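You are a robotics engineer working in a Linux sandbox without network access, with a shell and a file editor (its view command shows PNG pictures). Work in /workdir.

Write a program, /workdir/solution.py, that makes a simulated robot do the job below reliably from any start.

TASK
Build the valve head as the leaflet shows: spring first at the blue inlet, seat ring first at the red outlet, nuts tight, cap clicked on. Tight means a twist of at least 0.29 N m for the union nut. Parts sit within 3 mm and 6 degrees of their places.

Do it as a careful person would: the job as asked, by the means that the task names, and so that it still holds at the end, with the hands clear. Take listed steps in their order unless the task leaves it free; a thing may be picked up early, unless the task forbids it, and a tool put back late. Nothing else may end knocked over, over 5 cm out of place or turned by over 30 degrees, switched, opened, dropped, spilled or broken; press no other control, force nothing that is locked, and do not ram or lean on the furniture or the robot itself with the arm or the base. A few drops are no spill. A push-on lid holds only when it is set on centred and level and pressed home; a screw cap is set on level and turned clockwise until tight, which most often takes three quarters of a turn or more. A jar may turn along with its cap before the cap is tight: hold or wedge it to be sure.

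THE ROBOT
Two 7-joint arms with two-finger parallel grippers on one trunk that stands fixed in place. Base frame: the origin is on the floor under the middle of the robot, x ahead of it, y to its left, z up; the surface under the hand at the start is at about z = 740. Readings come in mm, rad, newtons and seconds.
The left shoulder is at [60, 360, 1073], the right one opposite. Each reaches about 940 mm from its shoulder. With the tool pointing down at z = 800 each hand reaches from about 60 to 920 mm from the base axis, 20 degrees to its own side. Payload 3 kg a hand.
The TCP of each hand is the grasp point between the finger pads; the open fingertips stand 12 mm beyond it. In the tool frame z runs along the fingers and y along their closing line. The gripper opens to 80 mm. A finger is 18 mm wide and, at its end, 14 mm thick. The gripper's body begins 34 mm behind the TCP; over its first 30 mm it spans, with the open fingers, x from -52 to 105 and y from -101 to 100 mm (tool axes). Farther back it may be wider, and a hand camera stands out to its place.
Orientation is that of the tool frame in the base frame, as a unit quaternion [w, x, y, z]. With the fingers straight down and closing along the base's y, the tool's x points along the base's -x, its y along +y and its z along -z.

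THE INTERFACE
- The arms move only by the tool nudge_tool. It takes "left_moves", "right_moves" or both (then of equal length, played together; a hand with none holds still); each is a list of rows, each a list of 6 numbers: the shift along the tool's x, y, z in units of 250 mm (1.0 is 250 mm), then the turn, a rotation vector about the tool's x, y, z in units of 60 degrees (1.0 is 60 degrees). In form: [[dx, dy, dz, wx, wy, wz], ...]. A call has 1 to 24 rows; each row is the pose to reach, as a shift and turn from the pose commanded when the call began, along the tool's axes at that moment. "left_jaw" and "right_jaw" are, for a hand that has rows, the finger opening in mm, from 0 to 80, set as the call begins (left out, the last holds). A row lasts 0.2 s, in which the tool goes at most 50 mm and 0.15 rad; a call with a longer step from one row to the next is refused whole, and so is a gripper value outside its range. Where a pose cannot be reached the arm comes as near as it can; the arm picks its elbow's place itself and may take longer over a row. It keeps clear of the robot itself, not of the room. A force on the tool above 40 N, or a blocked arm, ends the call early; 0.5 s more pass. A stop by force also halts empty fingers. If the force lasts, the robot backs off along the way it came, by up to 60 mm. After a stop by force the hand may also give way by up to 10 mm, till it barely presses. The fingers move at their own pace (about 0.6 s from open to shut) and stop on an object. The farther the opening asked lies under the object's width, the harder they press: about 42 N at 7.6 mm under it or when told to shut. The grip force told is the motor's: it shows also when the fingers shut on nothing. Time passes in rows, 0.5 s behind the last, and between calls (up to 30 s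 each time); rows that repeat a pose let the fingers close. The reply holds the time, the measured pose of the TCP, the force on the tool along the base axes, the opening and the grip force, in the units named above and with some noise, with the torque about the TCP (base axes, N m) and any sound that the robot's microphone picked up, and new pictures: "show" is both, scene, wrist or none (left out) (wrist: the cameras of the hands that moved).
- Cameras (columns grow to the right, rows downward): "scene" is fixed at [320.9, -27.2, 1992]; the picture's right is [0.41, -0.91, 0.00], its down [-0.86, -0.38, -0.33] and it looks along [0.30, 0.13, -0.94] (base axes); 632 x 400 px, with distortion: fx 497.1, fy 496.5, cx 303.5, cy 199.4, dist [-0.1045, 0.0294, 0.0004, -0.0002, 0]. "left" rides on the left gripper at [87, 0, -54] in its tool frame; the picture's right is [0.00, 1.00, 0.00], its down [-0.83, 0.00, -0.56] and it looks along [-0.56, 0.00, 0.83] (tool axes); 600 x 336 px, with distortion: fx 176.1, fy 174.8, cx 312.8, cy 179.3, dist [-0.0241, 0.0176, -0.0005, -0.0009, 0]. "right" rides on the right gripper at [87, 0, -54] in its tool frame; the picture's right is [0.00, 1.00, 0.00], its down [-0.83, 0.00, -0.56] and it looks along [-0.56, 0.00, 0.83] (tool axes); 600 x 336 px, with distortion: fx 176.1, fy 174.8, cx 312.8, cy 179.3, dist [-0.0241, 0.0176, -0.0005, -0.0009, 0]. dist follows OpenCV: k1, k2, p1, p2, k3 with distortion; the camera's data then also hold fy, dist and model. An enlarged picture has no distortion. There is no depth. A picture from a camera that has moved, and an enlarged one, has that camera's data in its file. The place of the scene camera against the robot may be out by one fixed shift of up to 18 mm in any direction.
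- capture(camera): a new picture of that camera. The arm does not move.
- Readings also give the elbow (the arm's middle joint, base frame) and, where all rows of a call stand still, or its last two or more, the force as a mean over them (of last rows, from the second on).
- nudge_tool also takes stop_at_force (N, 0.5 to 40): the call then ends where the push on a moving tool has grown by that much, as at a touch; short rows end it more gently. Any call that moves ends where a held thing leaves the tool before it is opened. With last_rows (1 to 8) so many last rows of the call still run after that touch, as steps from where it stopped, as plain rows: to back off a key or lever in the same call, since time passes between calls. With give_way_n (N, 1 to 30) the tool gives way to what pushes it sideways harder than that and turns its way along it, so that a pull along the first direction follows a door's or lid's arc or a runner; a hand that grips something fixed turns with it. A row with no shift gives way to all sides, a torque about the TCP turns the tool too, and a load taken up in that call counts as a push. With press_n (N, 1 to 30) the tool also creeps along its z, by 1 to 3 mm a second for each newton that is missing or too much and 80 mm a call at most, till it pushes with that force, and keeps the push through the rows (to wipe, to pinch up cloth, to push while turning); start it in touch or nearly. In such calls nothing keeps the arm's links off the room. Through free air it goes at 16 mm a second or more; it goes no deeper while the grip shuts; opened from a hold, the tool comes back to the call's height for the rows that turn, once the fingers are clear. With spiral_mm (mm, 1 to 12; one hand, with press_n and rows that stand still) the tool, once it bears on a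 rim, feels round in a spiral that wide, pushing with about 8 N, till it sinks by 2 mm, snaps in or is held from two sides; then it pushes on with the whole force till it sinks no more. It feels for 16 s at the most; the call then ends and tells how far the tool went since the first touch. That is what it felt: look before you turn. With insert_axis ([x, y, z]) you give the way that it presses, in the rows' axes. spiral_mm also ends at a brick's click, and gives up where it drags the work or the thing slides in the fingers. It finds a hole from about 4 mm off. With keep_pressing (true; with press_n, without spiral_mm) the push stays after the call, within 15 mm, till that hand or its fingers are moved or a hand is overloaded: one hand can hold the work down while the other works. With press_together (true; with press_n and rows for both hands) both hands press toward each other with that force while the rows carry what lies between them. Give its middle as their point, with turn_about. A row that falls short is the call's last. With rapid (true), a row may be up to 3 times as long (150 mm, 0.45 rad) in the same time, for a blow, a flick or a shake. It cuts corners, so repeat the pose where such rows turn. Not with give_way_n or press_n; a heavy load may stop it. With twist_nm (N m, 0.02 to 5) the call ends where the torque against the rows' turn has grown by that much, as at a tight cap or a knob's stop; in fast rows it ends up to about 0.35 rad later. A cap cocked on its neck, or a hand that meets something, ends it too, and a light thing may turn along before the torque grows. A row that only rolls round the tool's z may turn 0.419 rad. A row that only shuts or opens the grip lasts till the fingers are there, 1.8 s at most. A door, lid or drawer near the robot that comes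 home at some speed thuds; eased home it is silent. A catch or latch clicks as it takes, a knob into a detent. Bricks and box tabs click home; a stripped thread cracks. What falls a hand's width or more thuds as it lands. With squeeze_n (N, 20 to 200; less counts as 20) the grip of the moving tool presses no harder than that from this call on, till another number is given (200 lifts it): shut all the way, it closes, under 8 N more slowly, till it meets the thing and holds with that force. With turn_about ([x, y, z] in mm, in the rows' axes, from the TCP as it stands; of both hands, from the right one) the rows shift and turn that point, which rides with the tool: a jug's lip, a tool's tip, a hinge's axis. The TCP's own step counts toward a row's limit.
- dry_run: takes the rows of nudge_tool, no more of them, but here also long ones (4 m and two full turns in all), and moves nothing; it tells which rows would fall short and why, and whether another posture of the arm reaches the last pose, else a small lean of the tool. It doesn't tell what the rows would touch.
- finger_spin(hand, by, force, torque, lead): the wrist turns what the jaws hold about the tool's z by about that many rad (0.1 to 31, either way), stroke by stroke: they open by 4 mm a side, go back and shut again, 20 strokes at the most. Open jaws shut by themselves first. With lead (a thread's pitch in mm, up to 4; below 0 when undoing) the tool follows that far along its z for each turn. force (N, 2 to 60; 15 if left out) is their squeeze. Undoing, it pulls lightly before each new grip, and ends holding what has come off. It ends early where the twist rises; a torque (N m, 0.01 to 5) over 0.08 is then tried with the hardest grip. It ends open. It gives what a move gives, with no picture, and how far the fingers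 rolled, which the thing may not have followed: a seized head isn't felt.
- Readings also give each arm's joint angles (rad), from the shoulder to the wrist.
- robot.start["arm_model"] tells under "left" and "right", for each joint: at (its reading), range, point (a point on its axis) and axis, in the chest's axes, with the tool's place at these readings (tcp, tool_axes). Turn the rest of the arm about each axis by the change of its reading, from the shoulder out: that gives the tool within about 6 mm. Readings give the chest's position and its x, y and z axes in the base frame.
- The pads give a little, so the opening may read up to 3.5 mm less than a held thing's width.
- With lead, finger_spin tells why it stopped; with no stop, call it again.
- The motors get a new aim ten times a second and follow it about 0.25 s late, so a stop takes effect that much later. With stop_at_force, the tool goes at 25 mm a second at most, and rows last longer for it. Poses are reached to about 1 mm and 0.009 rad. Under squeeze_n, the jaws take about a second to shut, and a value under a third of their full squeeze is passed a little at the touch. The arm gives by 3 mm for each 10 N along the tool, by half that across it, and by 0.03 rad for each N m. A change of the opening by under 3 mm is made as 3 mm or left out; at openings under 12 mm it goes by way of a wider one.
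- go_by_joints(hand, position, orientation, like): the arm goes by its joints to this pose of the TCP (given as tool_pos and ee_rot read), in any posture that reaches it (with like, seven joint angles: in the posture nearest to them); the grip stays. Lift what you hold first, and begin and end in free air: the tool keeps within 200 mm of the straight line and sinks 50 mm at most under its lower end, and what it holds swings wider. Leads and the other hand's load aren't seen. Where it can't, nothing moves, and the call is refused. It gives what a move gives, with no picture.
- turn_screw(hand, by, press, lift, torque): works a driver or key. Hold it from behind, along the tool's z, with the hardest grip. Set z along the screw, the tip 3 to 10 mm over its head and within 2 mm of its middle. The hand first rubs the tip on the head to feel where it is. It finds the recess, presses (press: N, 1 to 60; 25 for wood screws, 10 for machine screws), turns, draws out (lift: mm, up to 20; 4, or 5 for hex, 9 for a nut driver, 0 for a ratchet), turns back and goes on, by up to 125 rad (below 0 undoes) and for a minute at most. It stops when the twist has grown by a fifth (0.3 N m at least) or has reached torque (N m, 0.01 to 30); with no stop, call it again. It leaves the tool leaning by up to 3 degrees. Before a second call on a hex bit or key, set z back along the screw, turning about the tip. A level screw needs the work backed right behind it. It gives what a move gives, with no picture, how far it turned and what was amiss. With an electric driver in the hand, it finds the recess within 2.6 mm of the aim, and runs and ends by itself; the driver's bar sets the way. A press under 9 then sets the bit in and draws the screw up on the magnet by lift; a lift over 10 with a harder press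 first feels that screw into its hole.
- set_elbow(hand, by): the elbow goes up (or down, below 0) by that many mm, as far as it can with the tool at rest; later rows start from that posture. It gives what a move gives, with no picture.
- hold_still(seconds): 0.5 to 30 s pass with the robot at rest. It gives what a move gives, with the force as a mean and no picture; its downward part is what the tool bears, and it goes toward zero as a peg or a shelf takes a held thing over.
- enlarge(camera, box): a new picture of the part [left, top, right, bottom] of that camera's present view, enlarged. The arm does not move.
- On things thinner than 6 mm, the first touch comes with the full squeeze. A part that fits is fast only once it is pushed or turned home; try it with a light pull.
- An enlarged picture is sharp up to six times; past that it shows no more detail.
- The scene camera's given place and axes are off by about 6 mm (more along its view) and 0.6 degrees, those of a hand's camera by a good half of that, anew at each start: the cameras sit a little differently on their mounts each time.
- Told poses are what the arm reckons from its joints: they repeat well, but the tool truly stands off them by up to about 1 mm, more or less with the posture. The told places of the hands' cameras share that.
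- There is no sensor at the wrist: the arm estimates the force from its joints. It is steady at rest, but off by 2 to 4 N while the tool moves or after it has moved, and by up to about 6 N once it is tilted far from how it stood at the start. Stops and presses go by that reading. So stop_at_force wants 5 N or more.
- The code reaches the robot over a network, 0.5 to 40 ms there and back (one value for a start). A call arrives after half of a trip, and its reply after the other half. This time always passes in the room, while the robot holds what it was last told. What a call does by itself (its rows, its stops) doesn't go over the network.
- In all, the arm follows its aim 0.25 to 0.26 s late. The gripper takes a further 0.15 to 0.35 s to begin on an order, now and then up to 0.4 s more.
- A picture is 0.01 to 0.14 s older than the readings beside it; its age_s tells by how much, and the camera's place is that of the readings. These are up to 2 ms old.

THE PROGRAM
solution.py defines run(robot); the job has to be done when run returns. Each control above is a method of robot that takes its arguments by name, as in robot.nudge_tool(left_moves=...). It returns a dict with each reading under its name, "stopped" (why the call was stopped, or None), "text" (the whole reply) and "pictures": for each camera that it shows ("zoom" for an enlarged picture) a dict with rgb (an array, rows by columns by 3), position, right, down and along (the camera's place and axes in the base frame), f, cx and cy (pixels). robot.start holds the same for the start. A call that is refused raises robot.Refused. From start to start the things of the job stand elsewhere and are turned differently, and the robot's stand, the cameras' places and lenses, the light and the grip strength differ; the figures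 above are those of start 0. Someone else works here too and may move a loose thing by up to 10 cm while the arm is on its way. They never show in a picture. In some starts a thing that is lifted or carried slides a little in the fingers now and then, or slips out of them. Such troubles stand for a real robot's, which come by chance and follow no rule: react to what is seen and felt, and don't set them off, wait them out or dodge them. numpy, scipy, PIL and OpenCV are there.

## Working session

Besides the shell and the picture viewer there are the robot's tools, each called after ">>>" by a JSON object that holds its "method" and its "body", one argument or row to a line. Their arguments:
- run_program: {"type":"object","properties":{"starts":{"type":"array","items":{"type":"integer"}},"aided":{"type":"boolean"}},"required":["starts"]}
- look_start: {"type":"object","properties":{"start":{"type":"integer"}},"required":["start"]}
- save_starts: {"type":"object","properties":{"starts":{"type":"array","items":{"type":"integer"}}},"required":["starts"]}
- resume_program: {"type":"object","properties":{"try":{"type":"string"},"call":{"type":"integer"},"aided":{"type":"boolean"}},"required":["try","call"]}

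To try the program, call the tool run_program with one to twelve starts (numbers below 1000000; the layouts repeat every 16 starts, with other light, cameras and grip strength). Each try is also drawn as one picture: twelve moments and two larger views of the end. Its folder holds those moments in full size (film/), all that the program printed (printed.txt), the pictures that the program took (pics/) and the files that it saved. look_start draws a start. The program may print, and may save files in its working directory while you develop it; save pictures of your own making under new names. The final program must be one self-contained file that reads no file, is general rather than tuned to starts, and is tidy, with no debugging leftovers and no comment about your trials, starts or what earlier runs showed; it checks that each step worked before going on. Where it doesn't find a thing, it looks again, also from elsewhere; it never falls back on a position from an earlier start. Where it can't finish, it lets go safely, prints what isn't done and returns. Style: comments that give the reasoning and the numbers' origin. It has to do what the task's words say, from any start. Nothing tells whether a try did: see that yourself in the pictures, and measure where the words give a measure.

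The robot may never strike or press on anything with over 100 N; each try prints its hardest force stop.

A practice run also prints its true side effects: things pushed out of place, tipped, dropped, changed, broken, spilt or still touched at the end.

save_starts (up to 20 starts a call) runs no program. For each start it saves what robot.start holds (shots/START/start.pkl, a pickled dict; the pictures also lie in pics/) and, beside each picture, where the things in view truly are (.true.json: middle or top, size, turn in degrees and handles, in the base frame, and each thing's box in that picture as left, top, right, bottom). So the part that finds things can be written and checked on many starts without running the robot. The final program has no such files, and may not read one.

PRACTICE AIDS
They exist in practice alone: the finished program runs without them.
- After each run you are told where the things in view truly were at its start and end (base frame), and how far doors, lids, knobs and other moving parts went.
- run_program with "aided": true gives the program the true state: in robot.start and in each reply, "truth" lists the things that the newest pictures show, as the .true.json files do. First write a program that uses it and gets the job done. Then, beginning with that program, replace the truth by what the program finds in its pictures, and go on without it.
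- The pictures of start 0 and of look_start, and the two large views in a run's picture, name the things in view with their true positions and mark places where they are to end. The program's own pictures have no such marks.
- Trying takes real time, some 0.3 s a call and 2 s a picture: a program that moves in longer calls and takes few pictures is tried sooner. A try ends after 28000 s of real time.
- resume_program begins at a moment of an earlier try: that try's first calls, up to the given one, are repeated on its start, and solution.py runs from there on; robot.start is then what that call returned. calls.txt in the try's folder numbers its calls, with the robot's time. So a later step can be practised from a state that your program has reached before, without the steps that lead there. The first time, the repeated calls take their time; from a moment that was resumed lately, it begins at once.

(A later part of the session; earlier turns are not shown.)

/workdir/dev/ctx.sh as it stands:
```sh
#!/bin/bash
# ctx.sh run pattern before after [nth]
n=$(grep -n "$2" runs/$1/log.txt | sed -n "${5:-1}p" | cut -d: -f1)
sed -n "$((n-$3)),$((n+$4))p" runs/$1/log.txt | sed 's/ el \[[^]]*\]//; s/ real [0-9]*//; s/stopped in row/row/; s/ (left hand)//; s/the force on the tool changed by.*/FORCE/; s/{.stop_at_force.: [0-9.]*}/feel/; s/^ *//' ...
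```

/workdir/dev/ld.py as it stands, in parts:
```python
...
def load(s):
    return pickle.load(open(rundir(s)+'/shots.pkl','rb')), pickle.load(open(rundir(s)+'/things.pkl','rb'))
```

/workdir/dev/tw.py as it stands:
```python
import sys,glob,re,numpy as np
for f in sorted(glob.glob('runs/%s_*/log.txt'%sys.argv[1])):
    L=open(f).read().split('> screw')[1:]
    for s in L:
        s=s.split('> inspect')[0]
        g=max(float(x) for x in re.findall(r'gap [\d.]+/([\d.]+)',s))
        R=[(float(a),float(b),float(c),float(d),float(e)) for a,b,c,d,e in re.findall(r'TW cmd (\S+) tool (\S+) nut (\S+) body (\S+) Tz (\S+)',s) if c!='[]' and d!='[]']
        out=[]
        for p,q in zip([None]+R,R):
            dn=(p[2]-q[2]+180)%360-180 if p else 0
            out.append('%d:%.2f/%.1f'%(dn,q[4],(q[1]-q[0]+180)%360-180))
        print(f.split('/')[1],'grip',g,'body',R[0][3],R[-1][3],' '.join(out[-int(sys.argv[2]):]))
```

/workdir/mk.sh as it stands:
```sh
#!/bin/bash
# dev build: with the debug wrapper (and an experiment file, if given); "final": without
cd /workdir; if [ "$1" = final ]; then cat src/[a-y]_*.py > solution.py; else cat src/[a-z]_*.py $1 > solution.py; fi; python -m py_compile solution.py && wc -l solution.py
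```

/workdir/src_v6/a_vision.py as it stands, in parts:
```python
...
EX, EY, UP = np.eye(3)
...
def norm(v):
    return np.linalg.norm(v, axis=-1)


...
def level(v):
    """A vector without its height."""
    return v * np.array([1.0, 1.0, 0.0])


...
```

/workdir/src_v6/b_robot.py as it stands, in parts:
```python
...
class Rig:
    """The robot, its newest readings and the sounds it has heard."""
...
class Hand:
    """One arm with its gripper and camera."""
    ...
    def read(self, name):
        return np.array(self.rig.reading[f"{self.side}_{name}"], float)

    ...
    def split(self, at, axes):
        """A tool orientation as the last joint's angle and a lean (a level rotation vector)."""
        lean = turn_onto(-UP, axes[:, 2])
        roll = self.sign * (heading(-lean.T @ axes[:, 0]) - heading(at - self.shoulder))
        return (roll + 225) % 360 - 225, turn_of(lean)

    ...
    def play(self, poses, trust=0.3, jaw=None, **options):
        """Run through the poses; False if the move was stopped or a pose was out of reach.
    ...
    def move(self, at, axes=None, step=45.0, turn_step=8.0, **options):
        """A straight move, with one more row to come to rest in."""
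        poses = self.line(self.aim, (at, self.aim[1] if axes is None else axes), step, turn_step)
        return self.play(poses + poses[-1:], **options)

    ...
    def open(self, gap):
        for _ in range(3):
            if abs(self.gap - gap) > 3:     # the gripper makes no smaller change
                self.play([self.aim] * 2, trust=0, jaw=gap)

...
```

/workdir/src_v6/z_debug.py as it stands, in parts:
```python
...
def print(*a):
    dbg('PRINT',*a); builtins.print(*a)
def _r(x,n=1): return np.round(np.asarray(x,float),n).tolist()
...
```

```bash
cd /workdir; python dev/tw.py 042 14; grep -v "    mv" runs/042_start47/log.txt | tail -42 | cut -c1-220
```

```text
042_start14 grip 28.5 body -76.0 -76.0 8:-0.07/0.1 8:-0.12/0.0 8:-0.10/-0.1 8:-0.24/0.1 8:-0.09/0.2 8:-0.05/0.3 8:-0.06/-0.1 8:-0.22/0.2 8:-0.26/0.2 8:-0.16/0.0 8:-0.05/0.4 5:-0.06/0.6 6:0.50/1.1 0:0.50/1.3
042_start14 grip 28.7 body -75.0 -76.0 8:-0.17/0.2 8:-0.06/0.2 8:-0.21/0.1 8:-0.19/0.0 8:-0.06/0.5 6:0.33/1.0 0:0.27/0.9 0:0.30/0.9 0:0.27/0.9 0:0.22/0.6 0:0.01/0.1 0:-0.05/0.0 1:0.33/0.9 0:0.53/1.4
042_start20 grip 44.6 body -52.0 -52.0 8:-0.03/0.0 8:-0.04/-0.1 8:0.01/-0.1 7:-0.09/0.0 8:0.00/0.1 8:0.09/-0.1 8:-0.03/0.1 8:0.14/0.1 3:0.00/-0.1 7:0.25/0.9 1:0.39/0.8 0:0.09/0.2 0:0.34/0.5 1:0.57/1.0
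042_start20 grip 44.6 body -52.0 -52.0 4:-0.11/-0.1 7:-0.03/-0.1 8:0.01/0.0 8:-0.24/0.2 8:-0.11/0.1 8:0.07/0.1 3:0.01/-0.1 8:0.01/0.2 8:-0.11/0.1 8:0.09/0.0 3:0.22/0.3 3:0.16/0.5 3:0.35/0.5 3:0.50/1.1
042_start24 grip 28.6 body -10.0 -10.0 8:0.21/0.0 8:0.12/0.1 8:0.07/0.1 8:0.25/0.1 8:0.16/0.2 8:0.19/0.1 8:0.17/0.3 7:0.33/0.8 3:0.53/0.6 1:0.64/0.9 0:0.61/0.7 0:0.36/0.3 0:0.42/0.4 1:0.81/1.0
042_start24 grip 28.7 body -10.0 -10.0 3:0.20/0.4 3:0.17/0.2 3:0.22/0.1 3:0.44/0.3 3:0.31/0.0 3:0.18/0.2 3:0.21/0.4 3:0.32/0.3 3:0.38/0.1 3:0.37/0.2 3:0.34/0.3 3:0.18/0.4 3:0.49/0.3 2:0.62/0.6
042_start42 grip 21.7 body -146.0 -146.0 7:0.20/0.5 1:0.03/0.2 0:0.02/0.0 3:0.33/0.5 1:0.47/0.6 1:0.39/0.9 0:0.26/0.5 0:0.26/0.5 0:0.23/0.2 0:0.04/0.3 0:-0.10/0.2 0:0.25/0.5 0:0.25/0.4 0:0.31/0.5
042_start42 grip 21.7 body -146.0 -146.0 9:0.06/-0.2 7:0.14/0.1 3:0.19/0.3 0:0.05/0.3 2:0.39/0.7 2:0.53/0.6 1:0.37/0.9 0:0.31/0.8 0:0.13/0.6 0:0.17/0.6 0:0.05/0.4 0:0.08/0.3 0:0.04/0.2 0:0.38/0.5
042_start43 grip 42.5 body 110.0 110.0 7:0.02/0.0 8:0.02/0.0 8:0.15/-0.1 8:0.15/0.1 9:0.11/-0.1 7:0.12/0.0 8:0.19/0.2 8:0.28/0.6 7:0.77/1.3 0:0.63/1.1 0:0.57/1.1 0:0.43/1.0 0:0.45/0.7 0:0.83/1.3
042_start43 grip 42.5 body 110.0 110.0 8:0.16/-0.2 7:0.08/0.1 9:0.09/-0.2 7:0.08/0.1 9:0.01/0.0 7:0.10/0.0 9:0.21/0.0 7:0.11/0.0 9:0.16/0.1 7:0.05/0.1 8:0.32/0.5 3:0.40/0.9 2:0.50/1.3 3:0.70/1.5
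042_start45 grip 23.4 body -92.0 -93.0 8:0.20/-0.1 8:0.18/0.0 7:0.28/0.0 1:0.33/0.5 3:0.48/0.4 2:0.61/0.7 2:0.65/0.9 0:0.49/0.8 0:0.44/0.6 0:0.45/0.3 0:0.37/0.4 0:0.30/0.2 0:0.22/0.1 0:0.52/0.7
042_start45 grip 23.8 body -93.0 -93.0 8:0.21/0.1 8:0.28/0.2 8:0.16/0.2 8:0.20/0.2 7:0.41/0.4 3:0.51/0.7 1:0.50/0.6 1:0.46/0.3 0:0.43/0.6 1:0.41/0.6 0:0.29/-0.1 0:0.31/0.2 0:0.55/0.7 2:0.58/0.8
  try [519.7, 91.5, 815.6] tilt 37.4 score 0.25 col [0.34, 0.1, 0.17]
  try [520.3, 87.7, 816.0] tilt 24.4 score 0.25 col [0.33, 0.14, 0.5]
  try [520.7, 80.6, 821.7] tilt 1.4 score 0.28 col [0.0, 0.0, 0.0]
  try [521.3, 80.7, 819.7] tilt 2.9 score 0.24 col [0.0, 0.0, 0.0]
  try [519.4, 80.4, 824.1] tilt 2.4 score 0.30 col [0.0, 0.0, 0.0]
  try [521.4, 81.1, 819.5] tilt 3.0 score 0.25 col [0.0, 0.0, 0.0]
  try [509.5, 75.8, 817.7] tilt 34.5 score 0.25 col [0.31, 0.07, 0.12]
  try [512.7, 77.2, 813.2] tilt 33.8 score 0.25 col [0.41, 0.0, 0.28]
  try [521.3, 87.1, 808.8] tilt 34.4 score 0.28 col [0.51, 0.25, 0.15]
  try [521.1, 86.4, 807.1] tilt 33.7 score 0.24 col [0.32, 0.37, 0.0]
  try [530.6, 79.4, 828.0] tilt 95.1 score 0.23 col [0.78, 0.44, 0.13]
  try [530.6, 79.3, 828.0] tilt 95.1 score 0.24 col [0.78, 0.44, 0.13]
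  try [528.2, 83.1, 824.9] tilt 25.6 score 0.22 col [0.19, 0.0, 0.16]
  try [527.5, 83.6, 826.3] tilt 23.5 score 0.24 col [0.27, 0.0, 0.11]
  try [508.5, 90.5, 803.9] tilt 77.5 score 0.16 col [0.15, 0.03, 0.25]
  try [508.5, 90.7, 804.2] tilt 76.4 score 0.16 col [0.13, 0.02, 0.24]
  identify cpu 16.1
  hunt [520.0, 80.0, 773.0] 58 -> None truth [([946.0, 453.0, 767.0], 0)]
> hunt ['nozzle'] call 949 real 733
  LEAN 25 roll 28 True joints [14.0, 55.0, -20.0, 80.0, 5.0, 25.0, 32.0]
  try [945.7, 453.2, 767.5] tilt 1.1 score 0.59 col [1.0, 1.0]
  try [945.7, 453.2, 767.5] tilt 1.2 score 0.59 col [1.0, 1.0]
  try [945.7, 453.2, 767.5] tilt 1.1 score 0.59 col [1.0, 1.0]
  try [945.7, 453.2, 767.5] tilt 1.2 score 0.59 col [1.0, 1.0]
  try [945.7, 453.2, 767.5] tilt 1.0 score 0.59 col [1.0, 1.0]
  try [945.7, 453.2, 767.6] tilt 1.2 score 0.59 col [1.0, 1.0]
  try [943.1, 458.1, 769.2] tilt 15.8 score 0.19 col [0.91, 0.82]
  try [944.3, 458.6, 768.4] tilt 15.9 score 0.20 col [0.93, 0.83]
  try [945.7, 453.2, 767.5] tilt 1.0 score 0.59 col [1.0, 1.0]
  try [945.7, 453.2, 767.5] tilt 1.2 score 0.59 col [1.0, 1.0]
  try [944.6, 452.6, 768.0] tilt 1.2 score 0.50 col [1.0, 1.0]
  try [945.7, 453.2, 767.5] tilt 1.2 score 0.59 col [1.0, 1.0]
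  try [943.1, 458.0, 769.3] tilt 15.5 score 0.19 col [0.91, 0.82]
  try [942.1, 457.3, 769.7] tilt 15.2 score 0.20 col [0.91, 0.82]
  try [945.5, 453.2, 767.7] tilt 1.5 score 0.58 col [1.0, 1.0]
  try [945.7, 453.2, 767.6] tilt 1.2 score 0.59 col [1.0, 1.0]
  identify cpu 4.6
  hunt [946.0, 453.0, 767.0] 50 -> ([945.7, 453.2, 767.4], 0, 0.0) truth [([946.0, 453.0, 767.0], 0)]
> plan [] call 959 real 745
> shove [] call 959 real 746
PRINT Giving up: the nozzle lies where the fingers can't get at it. Not done: nozzle at the red port, union nut at the red port, union nut at the blue port, cap at the red port
elbow max 427.1 calls 964 real 750.8453063964844 cpu 172.379562585 rss 453
```

View /workdir/runs/042_start47/film.png

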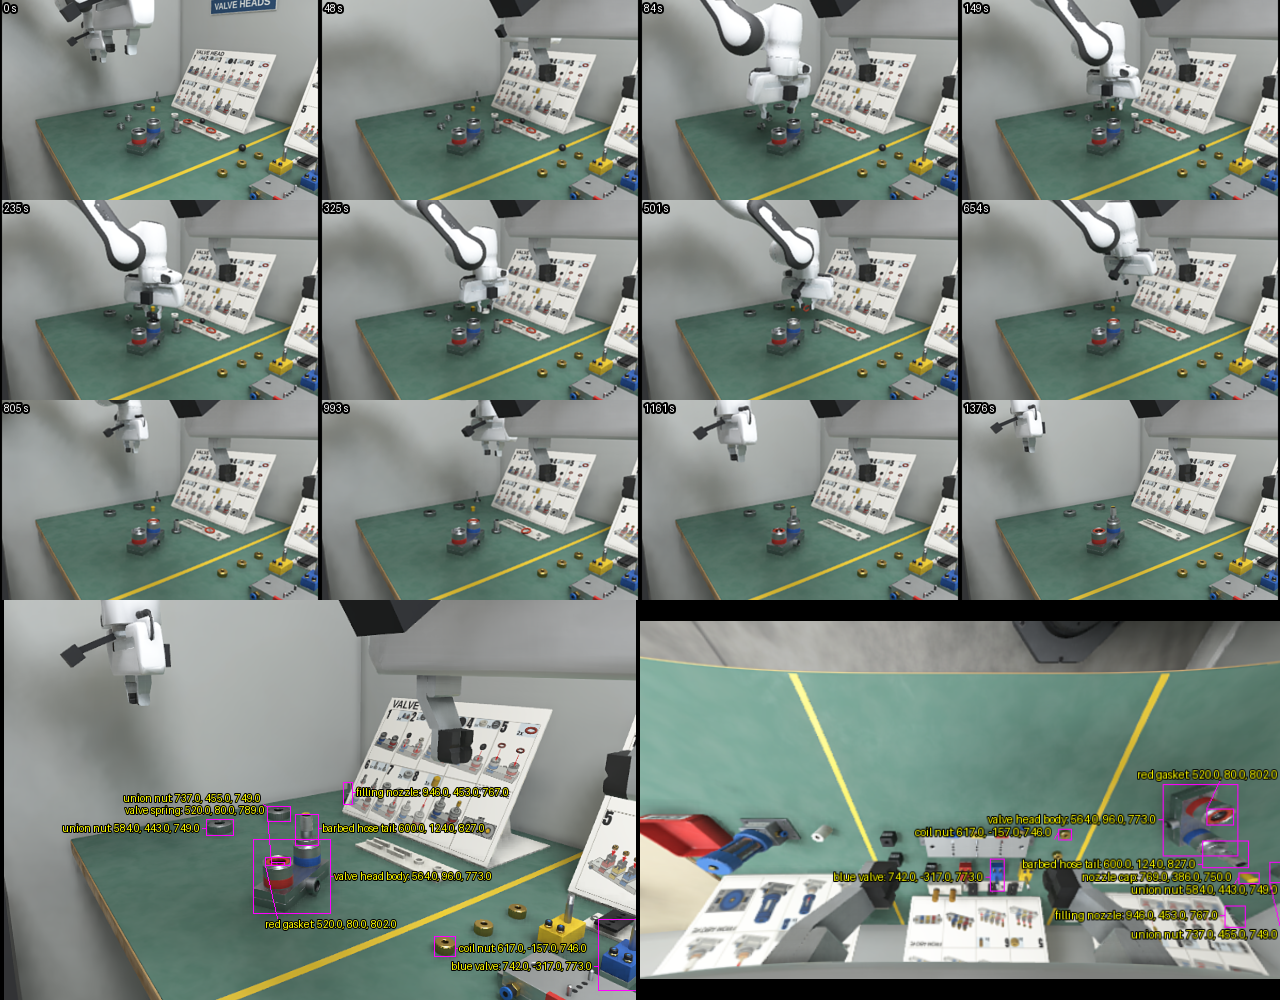

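View /workdir/runs/042_start47/map.png

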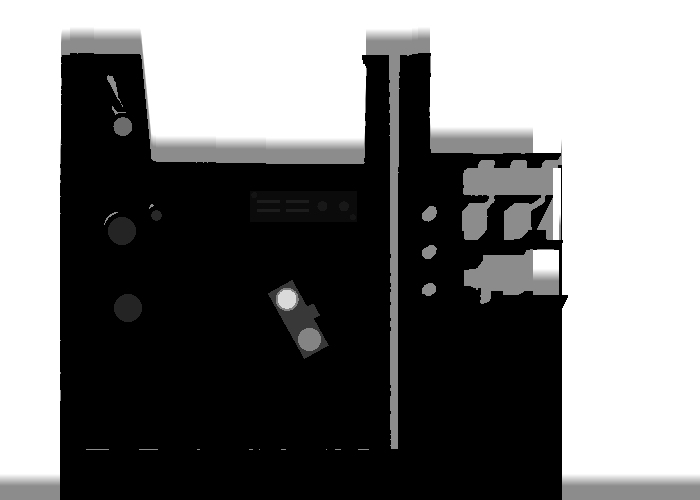

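```bash
cd /workdir; for f in runs/0[234]*/printed.txt; do l=$(grep -m1 -o "the [a-z ]* is not where\|the [a-z ]* slipped\|the [a-z ]* has slid" $f); [ -n "$l" ] && echo -n "$(echo $f | cut -d/ -f2):${l#the } | "; done; echo; ls shots | tr '\n' ' '; python - <<'E'
import json,glob,numpy as np
for d in sorted(glob.glob('shots/*'),key=lambda s:int(s.split('/')[1])):
    P={}
    for f in glob.glob(d+'/pics/*.true.json'):
        T=json.load(open(f)); T=T if isinstance(T,list) else T.get('things',T)
        for t in T:
            c=t.get('centre') or t.get('middle')
            if c and c[1]>-200 and np.hypot(c[0]-60,c[1]-360)>790 and c[1]>0 and 'gasket' not in t['name']: P[tuple(c)]=t['name']
    print(d,[(n,c[:2]) for c,n in P.items() if 'leaf' not in n and 'rack' not in n])
E
```

```text
020_start2:spring has slid | 020_start3:spring has slid | 024_start1:union nut slipped | 024_start2:gasket slipped | 024_start3:ball has slid | 025_start0:gasket slipped | 025_start10:spring has slid | 025_start11:seat ring slipped | 025_start14:gasket slipped | 025_start6:cap has slid | 025_start7:spring has slid | 026_start15:gasket slipped | 026_start9:gasket slipped | 031_start0:gasket slipped | 031_start11:nozzle slipped | 031_start13:union nut slipped | 031_start15:gasket slipped | 031_start5:spring has slid | 031_start9:spring has slid | 033_start1:cap is not where | 033_start2:nozzle is not where | 033_start9:union nut is not where | 034_start12:seat ring is not where | 034_start4:union nut is not where | 036_start10:hose tail slipped | 040_start18:cap is not where | 040_start30:spring has slid | 040_start31:seat ring is not where | 041_start30:spring has slid | 041_start33:spring slipped | 041_start37:spring is not where | 041_start45:union nut slipped | 042_start20:spring is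 not where | 042_start43:union nut slipped | 042_start45:seat ring slipped | 042_start47:gasket slipped | 
0 1 10 11 12 13 14 15 2 3 4 5 6 7 8 9 shots/0 []
shots/1 []
shots/2 []
shots/3 []
shots/4 [('barbed hose tail', (805.0, 69.0))]
shots/5 []
shots/6 [('filling nozzle', (801.0, 49.0))]
shots/7 []
shots/8 [('nozzle cap', (842.0, 218.0))]
shots/9 [('filling nozzle', (838.0, 512.0))]
shots/10 []
shots/11 []
shots/12 []
shots/13 [('filling nozzle', (849.0, 254.0))]
shots/14 [('filling nozzle', (917.0, 492.0)), ('nozzle cap', (850.0, 375.0))]
shots/15 [('valve ball', (835.0, 138.0)), ('filling nozzle', (873.0, 506.0))]
```

```bash
cd /workdir; grep -v "    mv\|  try\|OFF\|LEAN" runs/042_start47/log.txt | awk '/> fit \[.gasket/{c++} c>=1' | awk '/> fit \[.hose/{exit} {print}' | grep "PRINT\|examine\] \|grip \|> fit\|pick\]\|rack " | cut -c1-170 | sed 's/^ *//'
```

```text
> fit ['gasket blue'] call 264 real 236
grip left [776.0, 158.8, 767.6] yaw -140 pitch -25 lack 71.7
fit#88 [examine] gasket at [775.6, 157.7, 755.8] tilt 1.5 score 0.76 col 1.00 | err [-0.4, 0.7, -0.2] tilt 0
fit#89 [examine] gasket at [775.8, 157.8, 756.7] tilt 0.2 score 0.80 col 1.00 | err [-0.2, 0.8, 0.7] tilt 0
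fit#90 [examine] gasket at [775.7, 157.8, 756.5] tilt 0.2 score 0.80 col 1.00 | err [-0.3, 0.8, 0.5] tilt 0
grip left [775.7, 157.8, 766.8] yaw 40 pitch 0 lack 4.9
fit#91 [pick] gasket at [775.9, 158.2, 756.5] tilt 0.2 score 0.91 col 1.00 | err [-0.1, 1.2, 0.5] tilt 0
rack [786.3, 92.1, 740.4] yaw -0.0 score 0.71
PRINT Trying again: the gasket slipped out of the fingers.
grip left [776.6, 150.7, 766.9] yaw -160 pitch -25 lack 40.8
fit#93 [examine] gasket at [773.6, 154.0, 755.8] tilt 27.2 score 0.84 col 1.00 | err [-0.4, -0.0, -0.2] tilt 27
fit#94 [examine] gasket at [774.0, 154.1, 756.4] tilt 27.7 score 0.80 col 1.00 | err [0.0, 0.1, 0.4] tilt 27
fit#95 [examine] gasket at [773.9, 154.0, 756.0] tilt 27.5 score 0.78 col 1.00 | err [-0.1, -0.0, -0.0] tilt 27
grip left [769.0, 151.5, 765.0] yaw -16 pitch 0 lack 2.4
fit#96 [pick] gasket at [774.3, 154.2, 756.0] tilt 27.5 score 0.84 col 1.00 | err [0.3, 0.2, -0.0] tilt 27
rack [786.4, 92.1, 740.4] yaw -0.0 score 0.64
grip left [700.2, 204.2, 752.8] yaw 70 pitch 0 lack 4.9
fit#99 [examine] gasket at [701.0, 205.0, 743.1] tilt 0.2 score 0.90 col 1.00 | err [0.0, -0.0, 1.1] tilt 0
fit#100 [examine] gasket at [701.4, 205.5, 742.5] tilt 0.5 score 0.87 col 1.00 | err [0.4, 0.5, 0.5] tilt 0
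fit#101 [examine] gasket at [701.3, 205.4, 742.6] tilt 0.5 score 0.87 col 1.00 | err [0.3, 0.4, 0.6] tilt 0
grip left [701.3, 205.4, 752.8] yaw 80 pitch 0 lack 3.5
fit#102 [pick] gasket at [701.1, 205.5, 742.6] tilt 0.5 score 0.92 col 1.00 | err [0.1, 0.5, 0.6] tilt 0
> fit ['gasket red'] call 401 real 329
grip left [782.6, 50.4, 762.4] yaw -140 pitch -10 lack 2.8
fit#109 [examine] gasket at [787.6, 48.0, 751.7] tilt 13.0 score 0.87 col 1.00 | err [-0.4, 0.0, -0.3] tilt 12
fit#110 [examine] gasket at [787.8, 48.2, 752.1] tilt 12.9 score 0.87 col 1.00 | err [-0.2, 0.2, 0.1] tilt 12
fit#111 [examine] gasket at [788.1, 48.3, 752.8] tilt 13.0 score 0.84 col 1.00 | err [0.1, 0.3, 0.8] tilt 12
grip left [787.1, 47.7, 762.1] yaw -61 pitch 0 lack 0.0
fit#112 [pick] gasket at [787.6, 48.5, 752.8] tilt 13.0 score 0.82 col 1.00 | err [-0.4, 0.5, 0.8] tilt 12
rack [786.5, 92.8, 740.4] yaw -0.0 score 0.67
PRINT Trying again: the gasket had to be unhooked from the rack.
grip left [783.6, 52.4, 762.4] yaw 40 pitch 10 lack 2.8
fit#113 [examine] gasket at [790.4, 50.9, 752.3] tilt 12.0 score 0.88 col 1.00 | err [0.4, 0.9, 0.3] tilt 12
fit#114 [examine] gasket at [790.5, 51.0, 752.0] tilt 12.0 score 0.86 col 1.00 | err [0.5, 1.0, 0.0] tilt 12
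fit#115 [examine] gasket at [789.9, 50.8, 752.8] tilt 11.7 score 0.78 col 1.00 | err [-0.1, 0.8, 0.8] tilt 12
grip left [789.8, 52.3, 762.3] yaw -69 pitch 25 lack 0.9
fit#116 [pick] gasket at [790.1, 51.3, 752.8] tilt 11.7 score 0.64 col 1.00 | err [0.1, 1.3, 0.8] tilt 12
rack [786.8, 93.0, 740.4] yaw -0.0 score 0.76
PRINT Trying again: the gasket had to be unhooked from the rack.
grip left [782.0, 50.0, 762.4] yaw 40 pitch 0 lack 0.0
fit#117 [examine] gasket at [784.1, 50.1, 752.3] tilt 11.7 score 0.87 col 1.00 | err [0.1, 1.1, 0.3] tilt 12
fit#118 [examine] gasket at [784.1, 50.1, 752.3] tilt 12.0 score 0.86 col 1.00 | err [0.1, 1.1, 0.3] tilt 12
fit#119 [examine] gasket at [783.8, 50.0, 752.5] tilt 11.8 score 0.86 col 1.00 | err [-0.2, 1.0, 0.5] tilt 12
grip left [782.9, 51.0, 761.7] yaw 40 pitch 10 lack 2.4
fit#120 [pick] gasket at [784.1, 50.0, 752.5] tilt 11.8 score 0.91 col 1.00 | err [0.1, 1.0, 0.5] tilt 12
rack [786.7, 91.8, 740.4] yaw -0.0 score 0.77
PRINT Trying again: the gasket had to be unhooked from the rack.
grip left [783.0, 52.0, 762.4] yaw -130 pitch 0 lack 0.0
fit#121 [examine] gasket at [785.0, 51.1, 751.4] tilt 11.1 score 0.87 col 1.00 | err [-0.0, 0.1, 0.4] tilt 11
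fit#122 [examine] gasket at [785.1, 51.3, 751.8] tilt 11.4 score 0.85 col 1.00 | err [0.1, 0.3, 0.8] tilt 11
fit#123 [examine] gasket at [784.9, 51.3, 751.5] tilt 11.4 score 0.84 col 1.00 | err [-0.1, 0.3, 0.5] tilt 11
grip left [784.8, 51.2, 759.9] yaw -140 pitch -10 lack 1.9
fit#124 [pick] gasket at [784.9, 51.2, 751.5] tilt 11.4 score 0.85 col 1.00 | err [-0.1, 0.2, 0.5] tilt 11
rack [787.3, 92.5, 740.4] yaw -0.0 score 0.71
PRINT Trying again: the gasket had to be unhooked from the rack.
grip left [780.0, 51.0, 762.4] yaw 40 pitch 0 lack 0.0
fit#125 [examine] gasket at [780.0, 52.1, 752.5] tilt 12.8 score 0.88 col 1.00 | err [-0.0, 1.1, 0.5] tilt 13
fit#126 [examine] gasket at [779.7, 51.9, 752.9] tilt 12.4 score 0.86 col 1.00 | err [-0.3, 0.9, 0.9] tilt 13
fit#127 [examine] gasket at [779.8, 51.9, 752.9] tilt 12.4 score 0.86 col 1.00 | err [-0.2, 0.9, 0.9] tilt 13
grip left [779.7, 51.9, 762.9] yaw -101 pitch 0 lack 2.1
fit#128 [pick] gasket at [779.8, 52.2, 752.9] tilt 12.4 score 0.83 col 1.00 | err [-0.2, 1.2, 0.9] tilt 13
rack [787.1, 92.8, 740.4] yaw -0.0 score 0.69
PRINT Trying again: the gasket had to be unhooked from the rack.
grip left [765.0, 54.0, 762.4] yaw 0 pitch 0 lack 1.0
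fit#129 [examine] gasket at [771.7, 55.9, 751.5] tilt 13.7 score 0.87 col 1.00 | err [0.7, 0.9, -0.5] tilt 13
fit#130 [examine] gasket at [771.3, 55.8, 752.1] tilt 13.1 score 0.82 col 1.00 | err [0.3, 0.8, 0.1] tilt 13
fit#131 [examine] gasket at [771.2, 55.9, 752.2] tilt 13.0 score 0.81 col 1.00 | err [0.2, 0.9, 0.2] tilt 13
grip left [768.9, 58.0, 761.1] yaw 9 pitch 0 lack 1.5
fit#132 [pick] gasket at [771.1, 55.8, 752.2] tilt 13.0 score 0.90 col 1.00 | err [0.1, 0.8, 0.2] tilt 13
rack [786.5, 91.8, 740.4] yaw -0.0 score 0.68
grip left [700.0, 56.1, 752.8] yaw 150 pitch 0 lack 4.9
fit#135 [examine] gasket at [699.2, 56.4, 743.1] tilt 0.4 score 0.89 col 1.00 | err [0.2, 0.4, 1.1] tilt 0
fit#136 [examine] gasket at [699.3, 56.3, 743.3] tilt 0.7 score 0.86 col 1.00 | err [0.3, 0.3, 1.3] tilt 0
fit#137 [examine] gasket at [698.9, 56.4, 742.6] tilt 0.1 score 0.82 col 1.00 | err [-0.1, 0.4, 0.6] tilt 0
grip left [698.9, 56.4, 752.8] yaw -180 pitch 0 lack 3.0
fit#138 [pick] gasket at [699.0, 56.3, 742.6] tilt 0.1 score 0.86 col 1.00 | err [-0.0, 0.3, 0.6] tilt 0
```

```bash
cd /workdir; dev/ctx.sh 042_start47 "had to be unhooked" 9 0 1; dev/ctx.sh 042_start47 "had to be unhooked" 6 0 3;  dev/ctx.sh 042_start47 "had to be unhooked" 6 0 4; python dev/tiles.py 042_start47:112,120,124,132; ls -t pics | head -2; cat dev/tiles.py
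```

```text
fit#112 [pick] gasket at [787.6, 48.5, 752.8] tilt 13.0 score 0.82 col 1.00 | err [-0.4, 0.5, 0.8] tilt 12
rack [786.5, 92.8, 740.4] yaw -0.0 score 0.67
mv l t=577.5 n=2  p=[788.0, 49.5, 811.1] gap 45.6/0.0 F [-0.5, 0.3, -1.5] Tz -0.01 
mv l t=579.8 n=9 feel p=[788.5, 49.0, 771.8] gap 45.6/0.0 F [-0.5, 1.8, -0.1] Tz -0.17 
mv l t=581.5 n=6 feel p=[788.3, 48.5, 762.0] gap 45.6/0.1 F [-0.1, 2.1, -0.3] Tz -0.1 
> close_on [] call 414
mv l t=582.8 n=2 {'squeeze_n': 20, 'left_jaw': 24.0} p=[788.2, 48.4, 761.9] gap 35.2/19.5 F [-0.1, 2.0, -0.8] Tz -0.11 
mv l t=584.0 n=5  p=[782.6, 49.3, 771.8] gap 23.2/0.0 F [-0.8, 2.5, -2.4] Tz -0.06 ['row 3: the held thing left the tool; the commanded pose is now the measured one']
mv l t=585.3 n=2 {'left_jaw': 45.0} p=[782.6, 49.4, 772.3] gap 45.2/0.1 F [-0.8, 2.6, -2.2] Tz -0.12 
PRINT Trying again: the gasket had to be unhooked from the rack.
mv l t=763.7 n=2 {'squeeze_n': 20, 'left_jaw': 24.0} p=[785.1, 50.2, 762.1] gap 33.2/16.5 F [-0.2, 0.8, -1.2] Tz -0.08 
mv l t=764.8 n=2 {'left_jaw': 45.0} p=[785.2, 50.3, 762.0] gap 44.8/0.1 F [-0.3, 0.9, -1.3] Tz -0.09 
mv l t=765.7 n=2  p=[785.2, 50.2, 763.1] gap 44.8/0.1 F [-0.4, 1.0, -2.0] Tz -0.03 
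mv l t=767.0 n=2 {'squeeze_n': 20, 'left_jaw': 24.0} p=[785.2, 50.2, 763.0] gap 34.8/20.2 F [-0.3, 0.7, -2.3] Tz -0.08 
mv l t=768.0 n=5  p=[779.1, 50.8, 772.2] gap 23.6/0.1 F [-0.2, 0.5, -2.9] Tz -0.38 ['row 3: the held thing left the tool; the commanded pose is now the measured one']
mv l t=769.3 n=2 {'left_jaw': 45.0} p=[779.2, 50.8, 772.6] gap 44.8/0.0 F [-0.3, 0.3, -2.4] Tz -0.31 
PRINT Trying again: the gasket had to be unhooked from the rack.
mv l t=850.7 n=9 feel p=[785.0, 51.6, 769.7] gap 44.8/0.1 F [0.8, 0.9, -1.0] Tz -0.14 
mv l t=852.4 n=6 feel p=[785.0, 51.2, 759.7] gap 44.8/0.0 F [0.2, 0.5, -0.6] Tz 0.05 
> close_on [] call 611
mv l t=853.9 n=2 {'squeeze_n': 20, 'left_jaw': 24.0} p=[785.0, 51.1, 759.9] gap 34.8/19.3 F [0.4, 0.7, -0.8] Tz -0.01 
mv l t=855.2 n=5  p=[755.8, 52.2, 773.1] gap 23.6/0.0 F [-0.3, 0.5, -1.2] Tz -0.08 ['row 5: the held thing left the tool; the commanded pose is now the measured one']
mv l t=856.5 n=2 {'left_jaw': 45.0} p=[755.9, 52.1, 773.3] gap 44.8/0.1 F [-0.9, 0.3, -1.2] Tz -0.11 
PRINT Trying again: the gasket had to be unhooked from the rack.
m.png
m1.png
# tiles.py out run:idx ...   (crops from the sheets)
import sys,cv2,numpy as np
T=[]
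for a in sys.argv[1:]:
    r,ii=a.split(':')
    for i in map(int,ii.split(',')):
        im=cv2.imread(f'/workdir/runs/{r}/sheet{i//36}.jpg'); k=i%36
        T.append(im[k//6*300:k//6*300+300,k%6*300:k%6*300+300])
c=min(5,len(T)); T+=[T[0]*0]*(-len(T)%c)
cv2.imwrite('/tmp/t.jpg',np.vstack([np.hstack(T[i:i+c]) for i in range(0,len(T),c)]))
```

View /tmp/t.jpg

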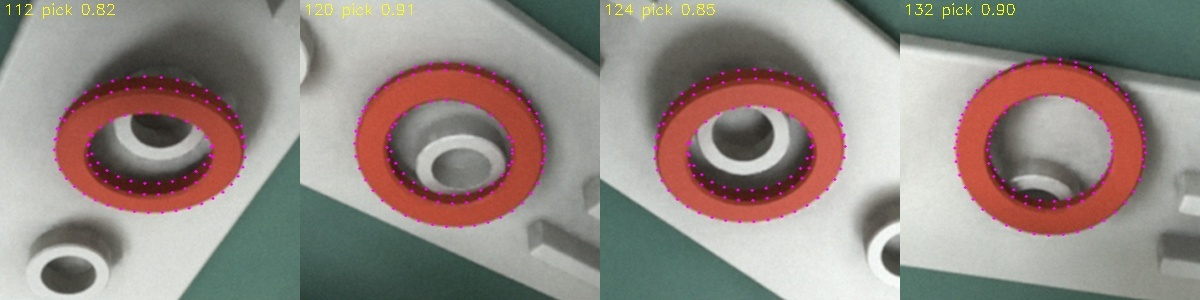

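```bash
cd /workdir; cat > dev/x8.py <<'E'

# hooked gasket experiment (resumed before close_on)
def run(robot):
    rig=Rig(robot); h=Hand.__new__(Hand); h.rig,h.side,h.sign=rig,'left',1; h.shoulder=np.array([60.,360,1073]); h.aim=h.at,h.axes; h.load=None
    def st(tag):
        rd=rig.reading; r=robot.enlarge(camera='left',box=[200,150,420,330])
        g=[t for t in r['truth'] if 'gasket' in t['name'] and norm(level(h.at-t['centre']))<60]
        print(tag,_r(h.at),h.gap,h.read('grip_force'),rd['stopped'],[(t['centre'],t['tilt']) for t in g])
    h.play([h.aim]*2,trust=0,jaw=24,squeeze_n=20); st('24')
    h.play([h.aim]*2,trust=0,jaw=JAW); st('jaw')
    for i in range(4):
        h.move(h.aim[0]+3*UP,step=1.5); st('up')
    h.play([h.aim]*2,trust=0,jaw=24); st('24')
    h.move(h.aim[0]+20*UP-40*EX,step=10); st('away')
JAW=30
E
./mk.sh dev/x8.py; sed -n 412,417p runs/042_start47/calls.txt
```

```text
1968 solution.py
412 577.5 s nudge_tool
413 579.8 s nudge_tool
414 581.5 s nudge_tool
415 582.8 s nudge_tool
416 584.0 s nudge_tool
417 585.3 s nudge_tool
```

>>> {"method": "resume_program", "body": {
  "try": "042_start47",
  "call": 414,
  "aided": true
}}

```text
start 47: the program ran to its end; ended at 592 s after 16 calls; force stops 0; side effects: none; picture: runs/043_start47/film.png
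truly, at the start (base frame, mm): valve head body middle [564.0, 96.0, 773.0], turned -151.0 degrees; valve spring middle [554.0, 273.0, 750.0], turned -61.0 degrees; valve ball middle [835.0, 139.0, 751.0], turned 89.0 degrees; seat ring middle [690.0, 242.0, 746.0], turned -68.0 degrees; red gasket middle [776.0, 157.0, 756.0], turned -88.0 degrees; seat ring middle [798.0, 265.0, 746.0], turned -91.0 degrees; valve ball middle [765.0, -101.0, 751.0], turned -177.0 degrees; valve spring middle [621.0, 339.0, 750.0], turned 109.0 degrees; red gasket middle [788.0, 48.0, 752.0], turned -86.0 degrees; barbed hose tail middle [700.0, 129.0, 762.0], turned 100.0 degrees; filling nozzle middle [873.0, 506.0, 767.0], turned -20.0 degrees; union nut middle [584.0, 443.0, 749.0], turned -157.0 degrees; union nut middle [737.0, 455.0, 749.0], turned 75.0 degrees; nozzle cap middle [769.0, 386.0, 750.0], turned -151.0 degrees; coil nut middle [617.0, -157.0, 746.0], turned -90.0 degrees; coil nut middle [692.0, -157.0, 746.0], turned -90.0 degrees
truly, at the end (base frame, mm): valve head body middle [564.0, 96.0, 773.0], turned -151.0 degrees; valve spring middle [601.0, 124.0, 764.0], turned 179.0 degrees; seat ring middle [520.0, 80.0, 760.0], turned -70.0 degrees; red gasket middle [600.0, 125.0, 802.0], turned 84.0 degrees; seat ring middle [600.0, 124.0, 793.0], turned 150.0 degrees; valve ball middle [601.0, 124.0, 781.0], turned 1.0 degrees; valve spring middle [520.0, 80.0, 789.0], turned 105.0 degrees; red gasket middle [792.0, 49.0, 752.0], turned -96.0 degrees; barbed hose tail middle [700.0, 129.0, 762.0], turned 100.0 degrees; filling nozzle middle [873.0, 506.0, 767.0], turned -20.0 degrees; union nut middle [584.0, 443.0, 749.0], turned -157.0 degrees; union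 nut middle [737.0, 455.0, 749.0], turned 75.0 degrees; nozzle cap middle [769.0, 386.0, 750.0], turned -151.0 degrees; coil nut middle [767.0, -157.0, 746.0], turned -90.0 degrees; coil nut middle [692.0, -157.0, 746.0], turned -90.0 degrees; coil nut middle [617.0, -157.0, 746.0], turned -90.0 degrees
24 [788.3, 48.4, 762.0] 35.2 19.8 None [([789.0, 49.0, 752.0], 12)]
jaw [788.6, 48.7, 762.0] 35.2 14.8 None [([789.0, 49.0, 752.0], 12)]
up [788.6, 48.6, 765.2] 28.0 0.2 stopped in row 4 (left hand): the held thing left the tool; the commanded pose is now the measured one [([791.0, 47.0, 753.0], 16)]
up [788.5, 48.6, 767.7] 31.2 0.1 None [([792.0, 48.0, 752.0], 13)]
up [788.4, 48.7, 771.0] 31.2 0.0 None [([792.0, 49.0, 752.0], 13)]
up [788.7, 48.6, 774.6] 31.2 0.0 None [([792.0, 49.0, 752.0], 13)]
24 [788.5, 48.7, 773.6] 24.0 0.0 None [([792.0, 49.0, 752.0], 13)]
away [748.4, 48.7, 794.4] 24.0 0.1 None [([792.0, 49.0, 752.0], 13)]
```

```bash
cd /workdir; python - <<'E'
s=open('dev/x8.py').read()
s=s[:s.index("    h.play([h.aim]*2,trust=0,jaw=24,squeeze_n=20); st('24')")]+'''    h.play([h.aim]*2,trust=0,jaw=24,squeeze_n=20); st('24')
    h.play([h.aim]*2,trust=0,jaw=42); h.play([h.aim]*2,trust=0,jaw=33.5); st('jaw')
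    for i in range(5):
        h.move(h.aim[0]+1.5*UP,step=0.8,trust=0); st('up')
    h.move(h.aim[0]-40*EX,step=10); st('away')
    h.play([h.aim]*2,trust=0,jaw=24); st('24')
'''
open('dev/x8.py','w').write(s)
E
./mk.sh dev/x8.py
```

```text
1967 solution.py
```

>>> {"method": "resume_program", "body": {
  "try": "042_start47",
  "call": 414,
  "aided": true
}}

```text
start 47: the program ran to its end; ended at 595 s after 19 calls; force stops 0; side effects: none; picture: runs/044_start47/film.png
truly, at the start (base frame, mm): valve head body middle [564.0, 96.0, 773.0], turned -151.0 degrees; valve spring middle [554.0, 273.0, 750.0], turned -61.0 degrees; valve ball middle [835.0, 139.0, 751.0], turned 89.0 degrees; seat ring middle [690.0, 242.0, 746.0], turned -68.0 degrees; red gasket middle [776.0, 157.0, 756.0], turned -88.0 degrees; seat ring middle [798.0, 265.0, 746.0], turned -91.0 degrees; valve ball middle [765.0, -101.0, 751.0], turned -177.0 degrees; valve spring middle [621.0, 339.0, 750.0], turned 109.0 degrees; red gasket middle [788.0, 48.0, 752.0], turned -86.0 degrees; barbed hose tail middle [700.0, 129.0, 762.0], turned 100.0 degrees; filling nozzle middle [873.0, 506.0, 767.0], turned -20.0 degrees; union nut middle [584.0, 443.0, 749.0], turned -157.0 degrees; union nut middle [737.0, 455.0, 749.0], turned 75.0 degrees; nozzle cap middle [769.0, 386.0, 750.0], turned -151.0 degrees; coil nut middle [617.0, -157.0, 746.0], turned -90.0 degrees; coil nut middle [692.0, -157.0, 746.0], turned -90.0 degrees
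truly, at the end (base frame, mm): valve head body middle [564.0, 96.0, 773.0], turned -151.0 degrees; red gasket middle [600.0, 125.0, 802.0], turned 84.0 degrees; seat ring middle [600.0, 124.0, 793.0], turned 150.0 degrees; valve spring middle [520.0, 80.0, 789.0], turned 105.0 degrees; red gasket middle [790.0, 52.0, 752.0], turned -83.0 degrees; barbed hose tail middle [700.0, 129.0, 762.0], turned 100.0 degrees; filling nozzle middle [873.0, 506.0, 767.0], turned -20.0 degrees; union nut middle [584.0, 443.0, 749.0], turned -157.0 degrees; union nut middle [737.0, 455.0, 749.0], turned 75.0 degrees; nozzle cap middle [769.0, 386.0, 750.0], turned -151.0 degrees; coil nut middle [767.0, -157.0, 746.0], turned -90.0 degrees; coil nut middle [692.0, -157.0, 746.0], turned -90.0 degrees; coil nut middle [617.0, -157.0, 746.0], turned -90.0 degrees; valve head leaflet middle [967.0, 180.0, 873.0], turned -91.0 degrees; yellow valve middle [742.0, -237.0, 773.0], turned -90.0 degrees; black gasket middle [832.0, -262.0, 756.0], turned -90.0 degrees
24 [788.3, 48.4, 762.0] 35.2 19.8 None [([789.0, 49.0, 752.0], 12)]
jaw [788.6, 48.7, 762.1] 35.6 3.4 None [([789.0, 49.0, 752.0], 12)]
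up [788.7, 48.5, 763.6] 33.2 0.1 stopped in row 3 (left hand): the held thing left the tool; the commanded pose is now the measured one [([791.0, 52.0, 752.0], 12)]
up [788.6, 48.7, 765.2] 33.2 0.1 None [([790.0, 52.0, 752.0], 11)]
up [788.8, 48.7, 765.9] 33.2 0.1 None [([790.0, 52.0, 752.0], 11)]
up [788.6, 48.6, 768.2] 33.2 0.0 None [([790.0, 52.0, 752.0], 11)]
up [788.9, 48.8, 769.1] 33.2 0.1 None [([790.0, 52.0, 752.0], 11)]
away [748.8, 49.0, 770.0] 33.2 0.0 None [([790.0, 52.0, 752.0], 11)]
24 [748.8, 49.0, 769.9] 24.0 0.1 None [([790.0, 52.0, 752.0], 11)]
```

```bash
cd /workdir; python - <<'E'
s=open('dev/x8.py').read()
s=s[:s.index("    h.play([h.aim]*2,trust=0,jaw=24,squeeze_n=20); st('24')")]+'''    h.play([h.aim]*2,trust=0,jaw=24,squeeze_n=20); st('24')
    for i in range(12):
        h.move(h.aim[0]+0.4*UP,step=0.8,trust=0); st('up')
        if h.gap<30: break
    h.move(h.aim[0]+10*UP,step=3); st('lift')
    h.move(h.aim[0]-40*EX,step=10); st('away')
'''
open('dev/x8.py','w').write(s)
E
./mk.sh dev/x8.py
```

```text
1967 solution.py
```

>>> {"method": "resume_program", "body": {
  "try": "042_start47",
  "call": 414,
  "aided": true
}}

```text
start 47: the program ran to its end; ended at 594 s after 22 calls; force stops 0; side effects: head gasket1 is still touched; picture: runs/045_start47/film.png
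truly, at the start (base frame, mm): valve head body middle [564.0, 96.0, 773.0], turned -151.0 degrees; valve spring middle [554.0, 273.0, 750.0], turned -61.0 degrees; valve ball middle [835.0, 139.0, 751.0], turned 89.0 degrees; seat ring middle [690.0, 242.0, 746.0], turned -68.0 degrees; red gasket middle [776.0, 157.0, 756.0], turned -88.0 degrees; seat ring middle [798.0, 265.0, 746.0], turned -91.0 degrees; valve ball middle [765.0, -101.0, 751.0], turned -177.0 degrees; valve spring middle [621.0, 339.0, 750.0], turned 109.0 degrees; red gasket middle [788.0, 48.0, 752.0], turned -86.0 degrees; barbed hose tail middle [700.0, 129.0, 762.0], turned 100.0 degrees; filling nozzle middle [873.0, 506.0, 767.0], turned -20.0 degrees; union nut middle [584.0, 443.0, 749.0], turned -157.0 degrees; union nut middle [737.0, 455.0, 749.0], turned 75.0 degrees; nozzle cap middle [769.0, 386.0, 750.0], turned -151.0 degrees; coil nut middle [617.0, -157.0, 746.0], turned -90.0 degrees; coil nut middle [692.0, -157.0, 746.0], turned -90.0 degrees
truly, at the end (base frame, mm): valve head body middle [564.0, 96.0, 773.0], turned -151.0 degrees; red gasket middle [600.0, 125.0, 802.0], turned 84.0 degrees; seat ring middle [600.0, 124.0, 793.0], turned 150.0 degrees; valve spring middle [520.0, 80.0, 789.0], turned 105.0 degrees; red gasket middle [750.0, 46.0, 764.0], turned -94.0 degrees; barbed hose tail middle [700.0, 129.0, 762.0], turned 100.0 degrees; filling nozzle middle [873.0, 506.0, 767.0], turned -20.0 degrees; union nut middle [584.0, 443.0, 749.0], turned -157.0 degrees; union nut middle [737.0, 455.0, 749.0], turned 75.0 degrees; nozzle cap middle [769.0, 386.0, 750.0], turned -151.0 degrees; coil nut middle [767.0, -157.0, 746.0], turned -90.0 degrees; coil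 nut middle [692.0, -157.0, 746.0], turned -90.0 degrees; coil nut middle [617.0, -157.0, 746.0], turned -90.0 degrees; valve head leaflet middle [967.0, 180.0, 873.0], turned -91.0 degrees; yellow valve middle [742.0, -237.0, 773.0], turned -90.0 degrees; black gasket middle [832.0, -262.0, 756.0], turned -90.0 degrees
24 [788.3, 48.4, 762.0] 35.2 19.8 None [([789.0, 49.0, 752.0], 12)]
up [788.3, 48.4, 761.9] 35.2 20.1 None [([789.0, 49.0, 752.0], 12)]
up [788.5, 48.3, 763.2] 34.4 23.5 None [([789.0, 49.0, 752.0], 13)]
up [788.4, 48.3, 763.0] 34.8 25.0 None [([789.0, 49.0, 752.0], 13)]
up [788.4, 48.3, 763.1] 34.8 24.9 None [([789.0, 49.0, 752.0], 13)]
up [788.4, 48.1, 764.4] 30.4 14.4 None [([789.0, 49.0, 752.0], 14)]
up [788.4, 48.1, 764.3] 34.8 24.4 None [([789.0, 49.0, 752.0], 14)]
up [788.4, 48.1, 764.3] 34.8 25.0 None [([789.0, 49.0, 752.0], 14)]
up [788.1, 48.1, 765.7] 25.2 3.4 stopped in row 2 (left hand): the held thing left the tool; the commanded pose is now the measured one [([790.0, 46.0, 753.0], 17)]
lift [788.7, 48.1, 775.0] 24.8 2.4 None [([791.0, 46.0, 763.0], 17)]
away [747.9, 48.3, 776.3] 24.8 3.3 None [([750.0, 46.0, 764.0], 17)]
```

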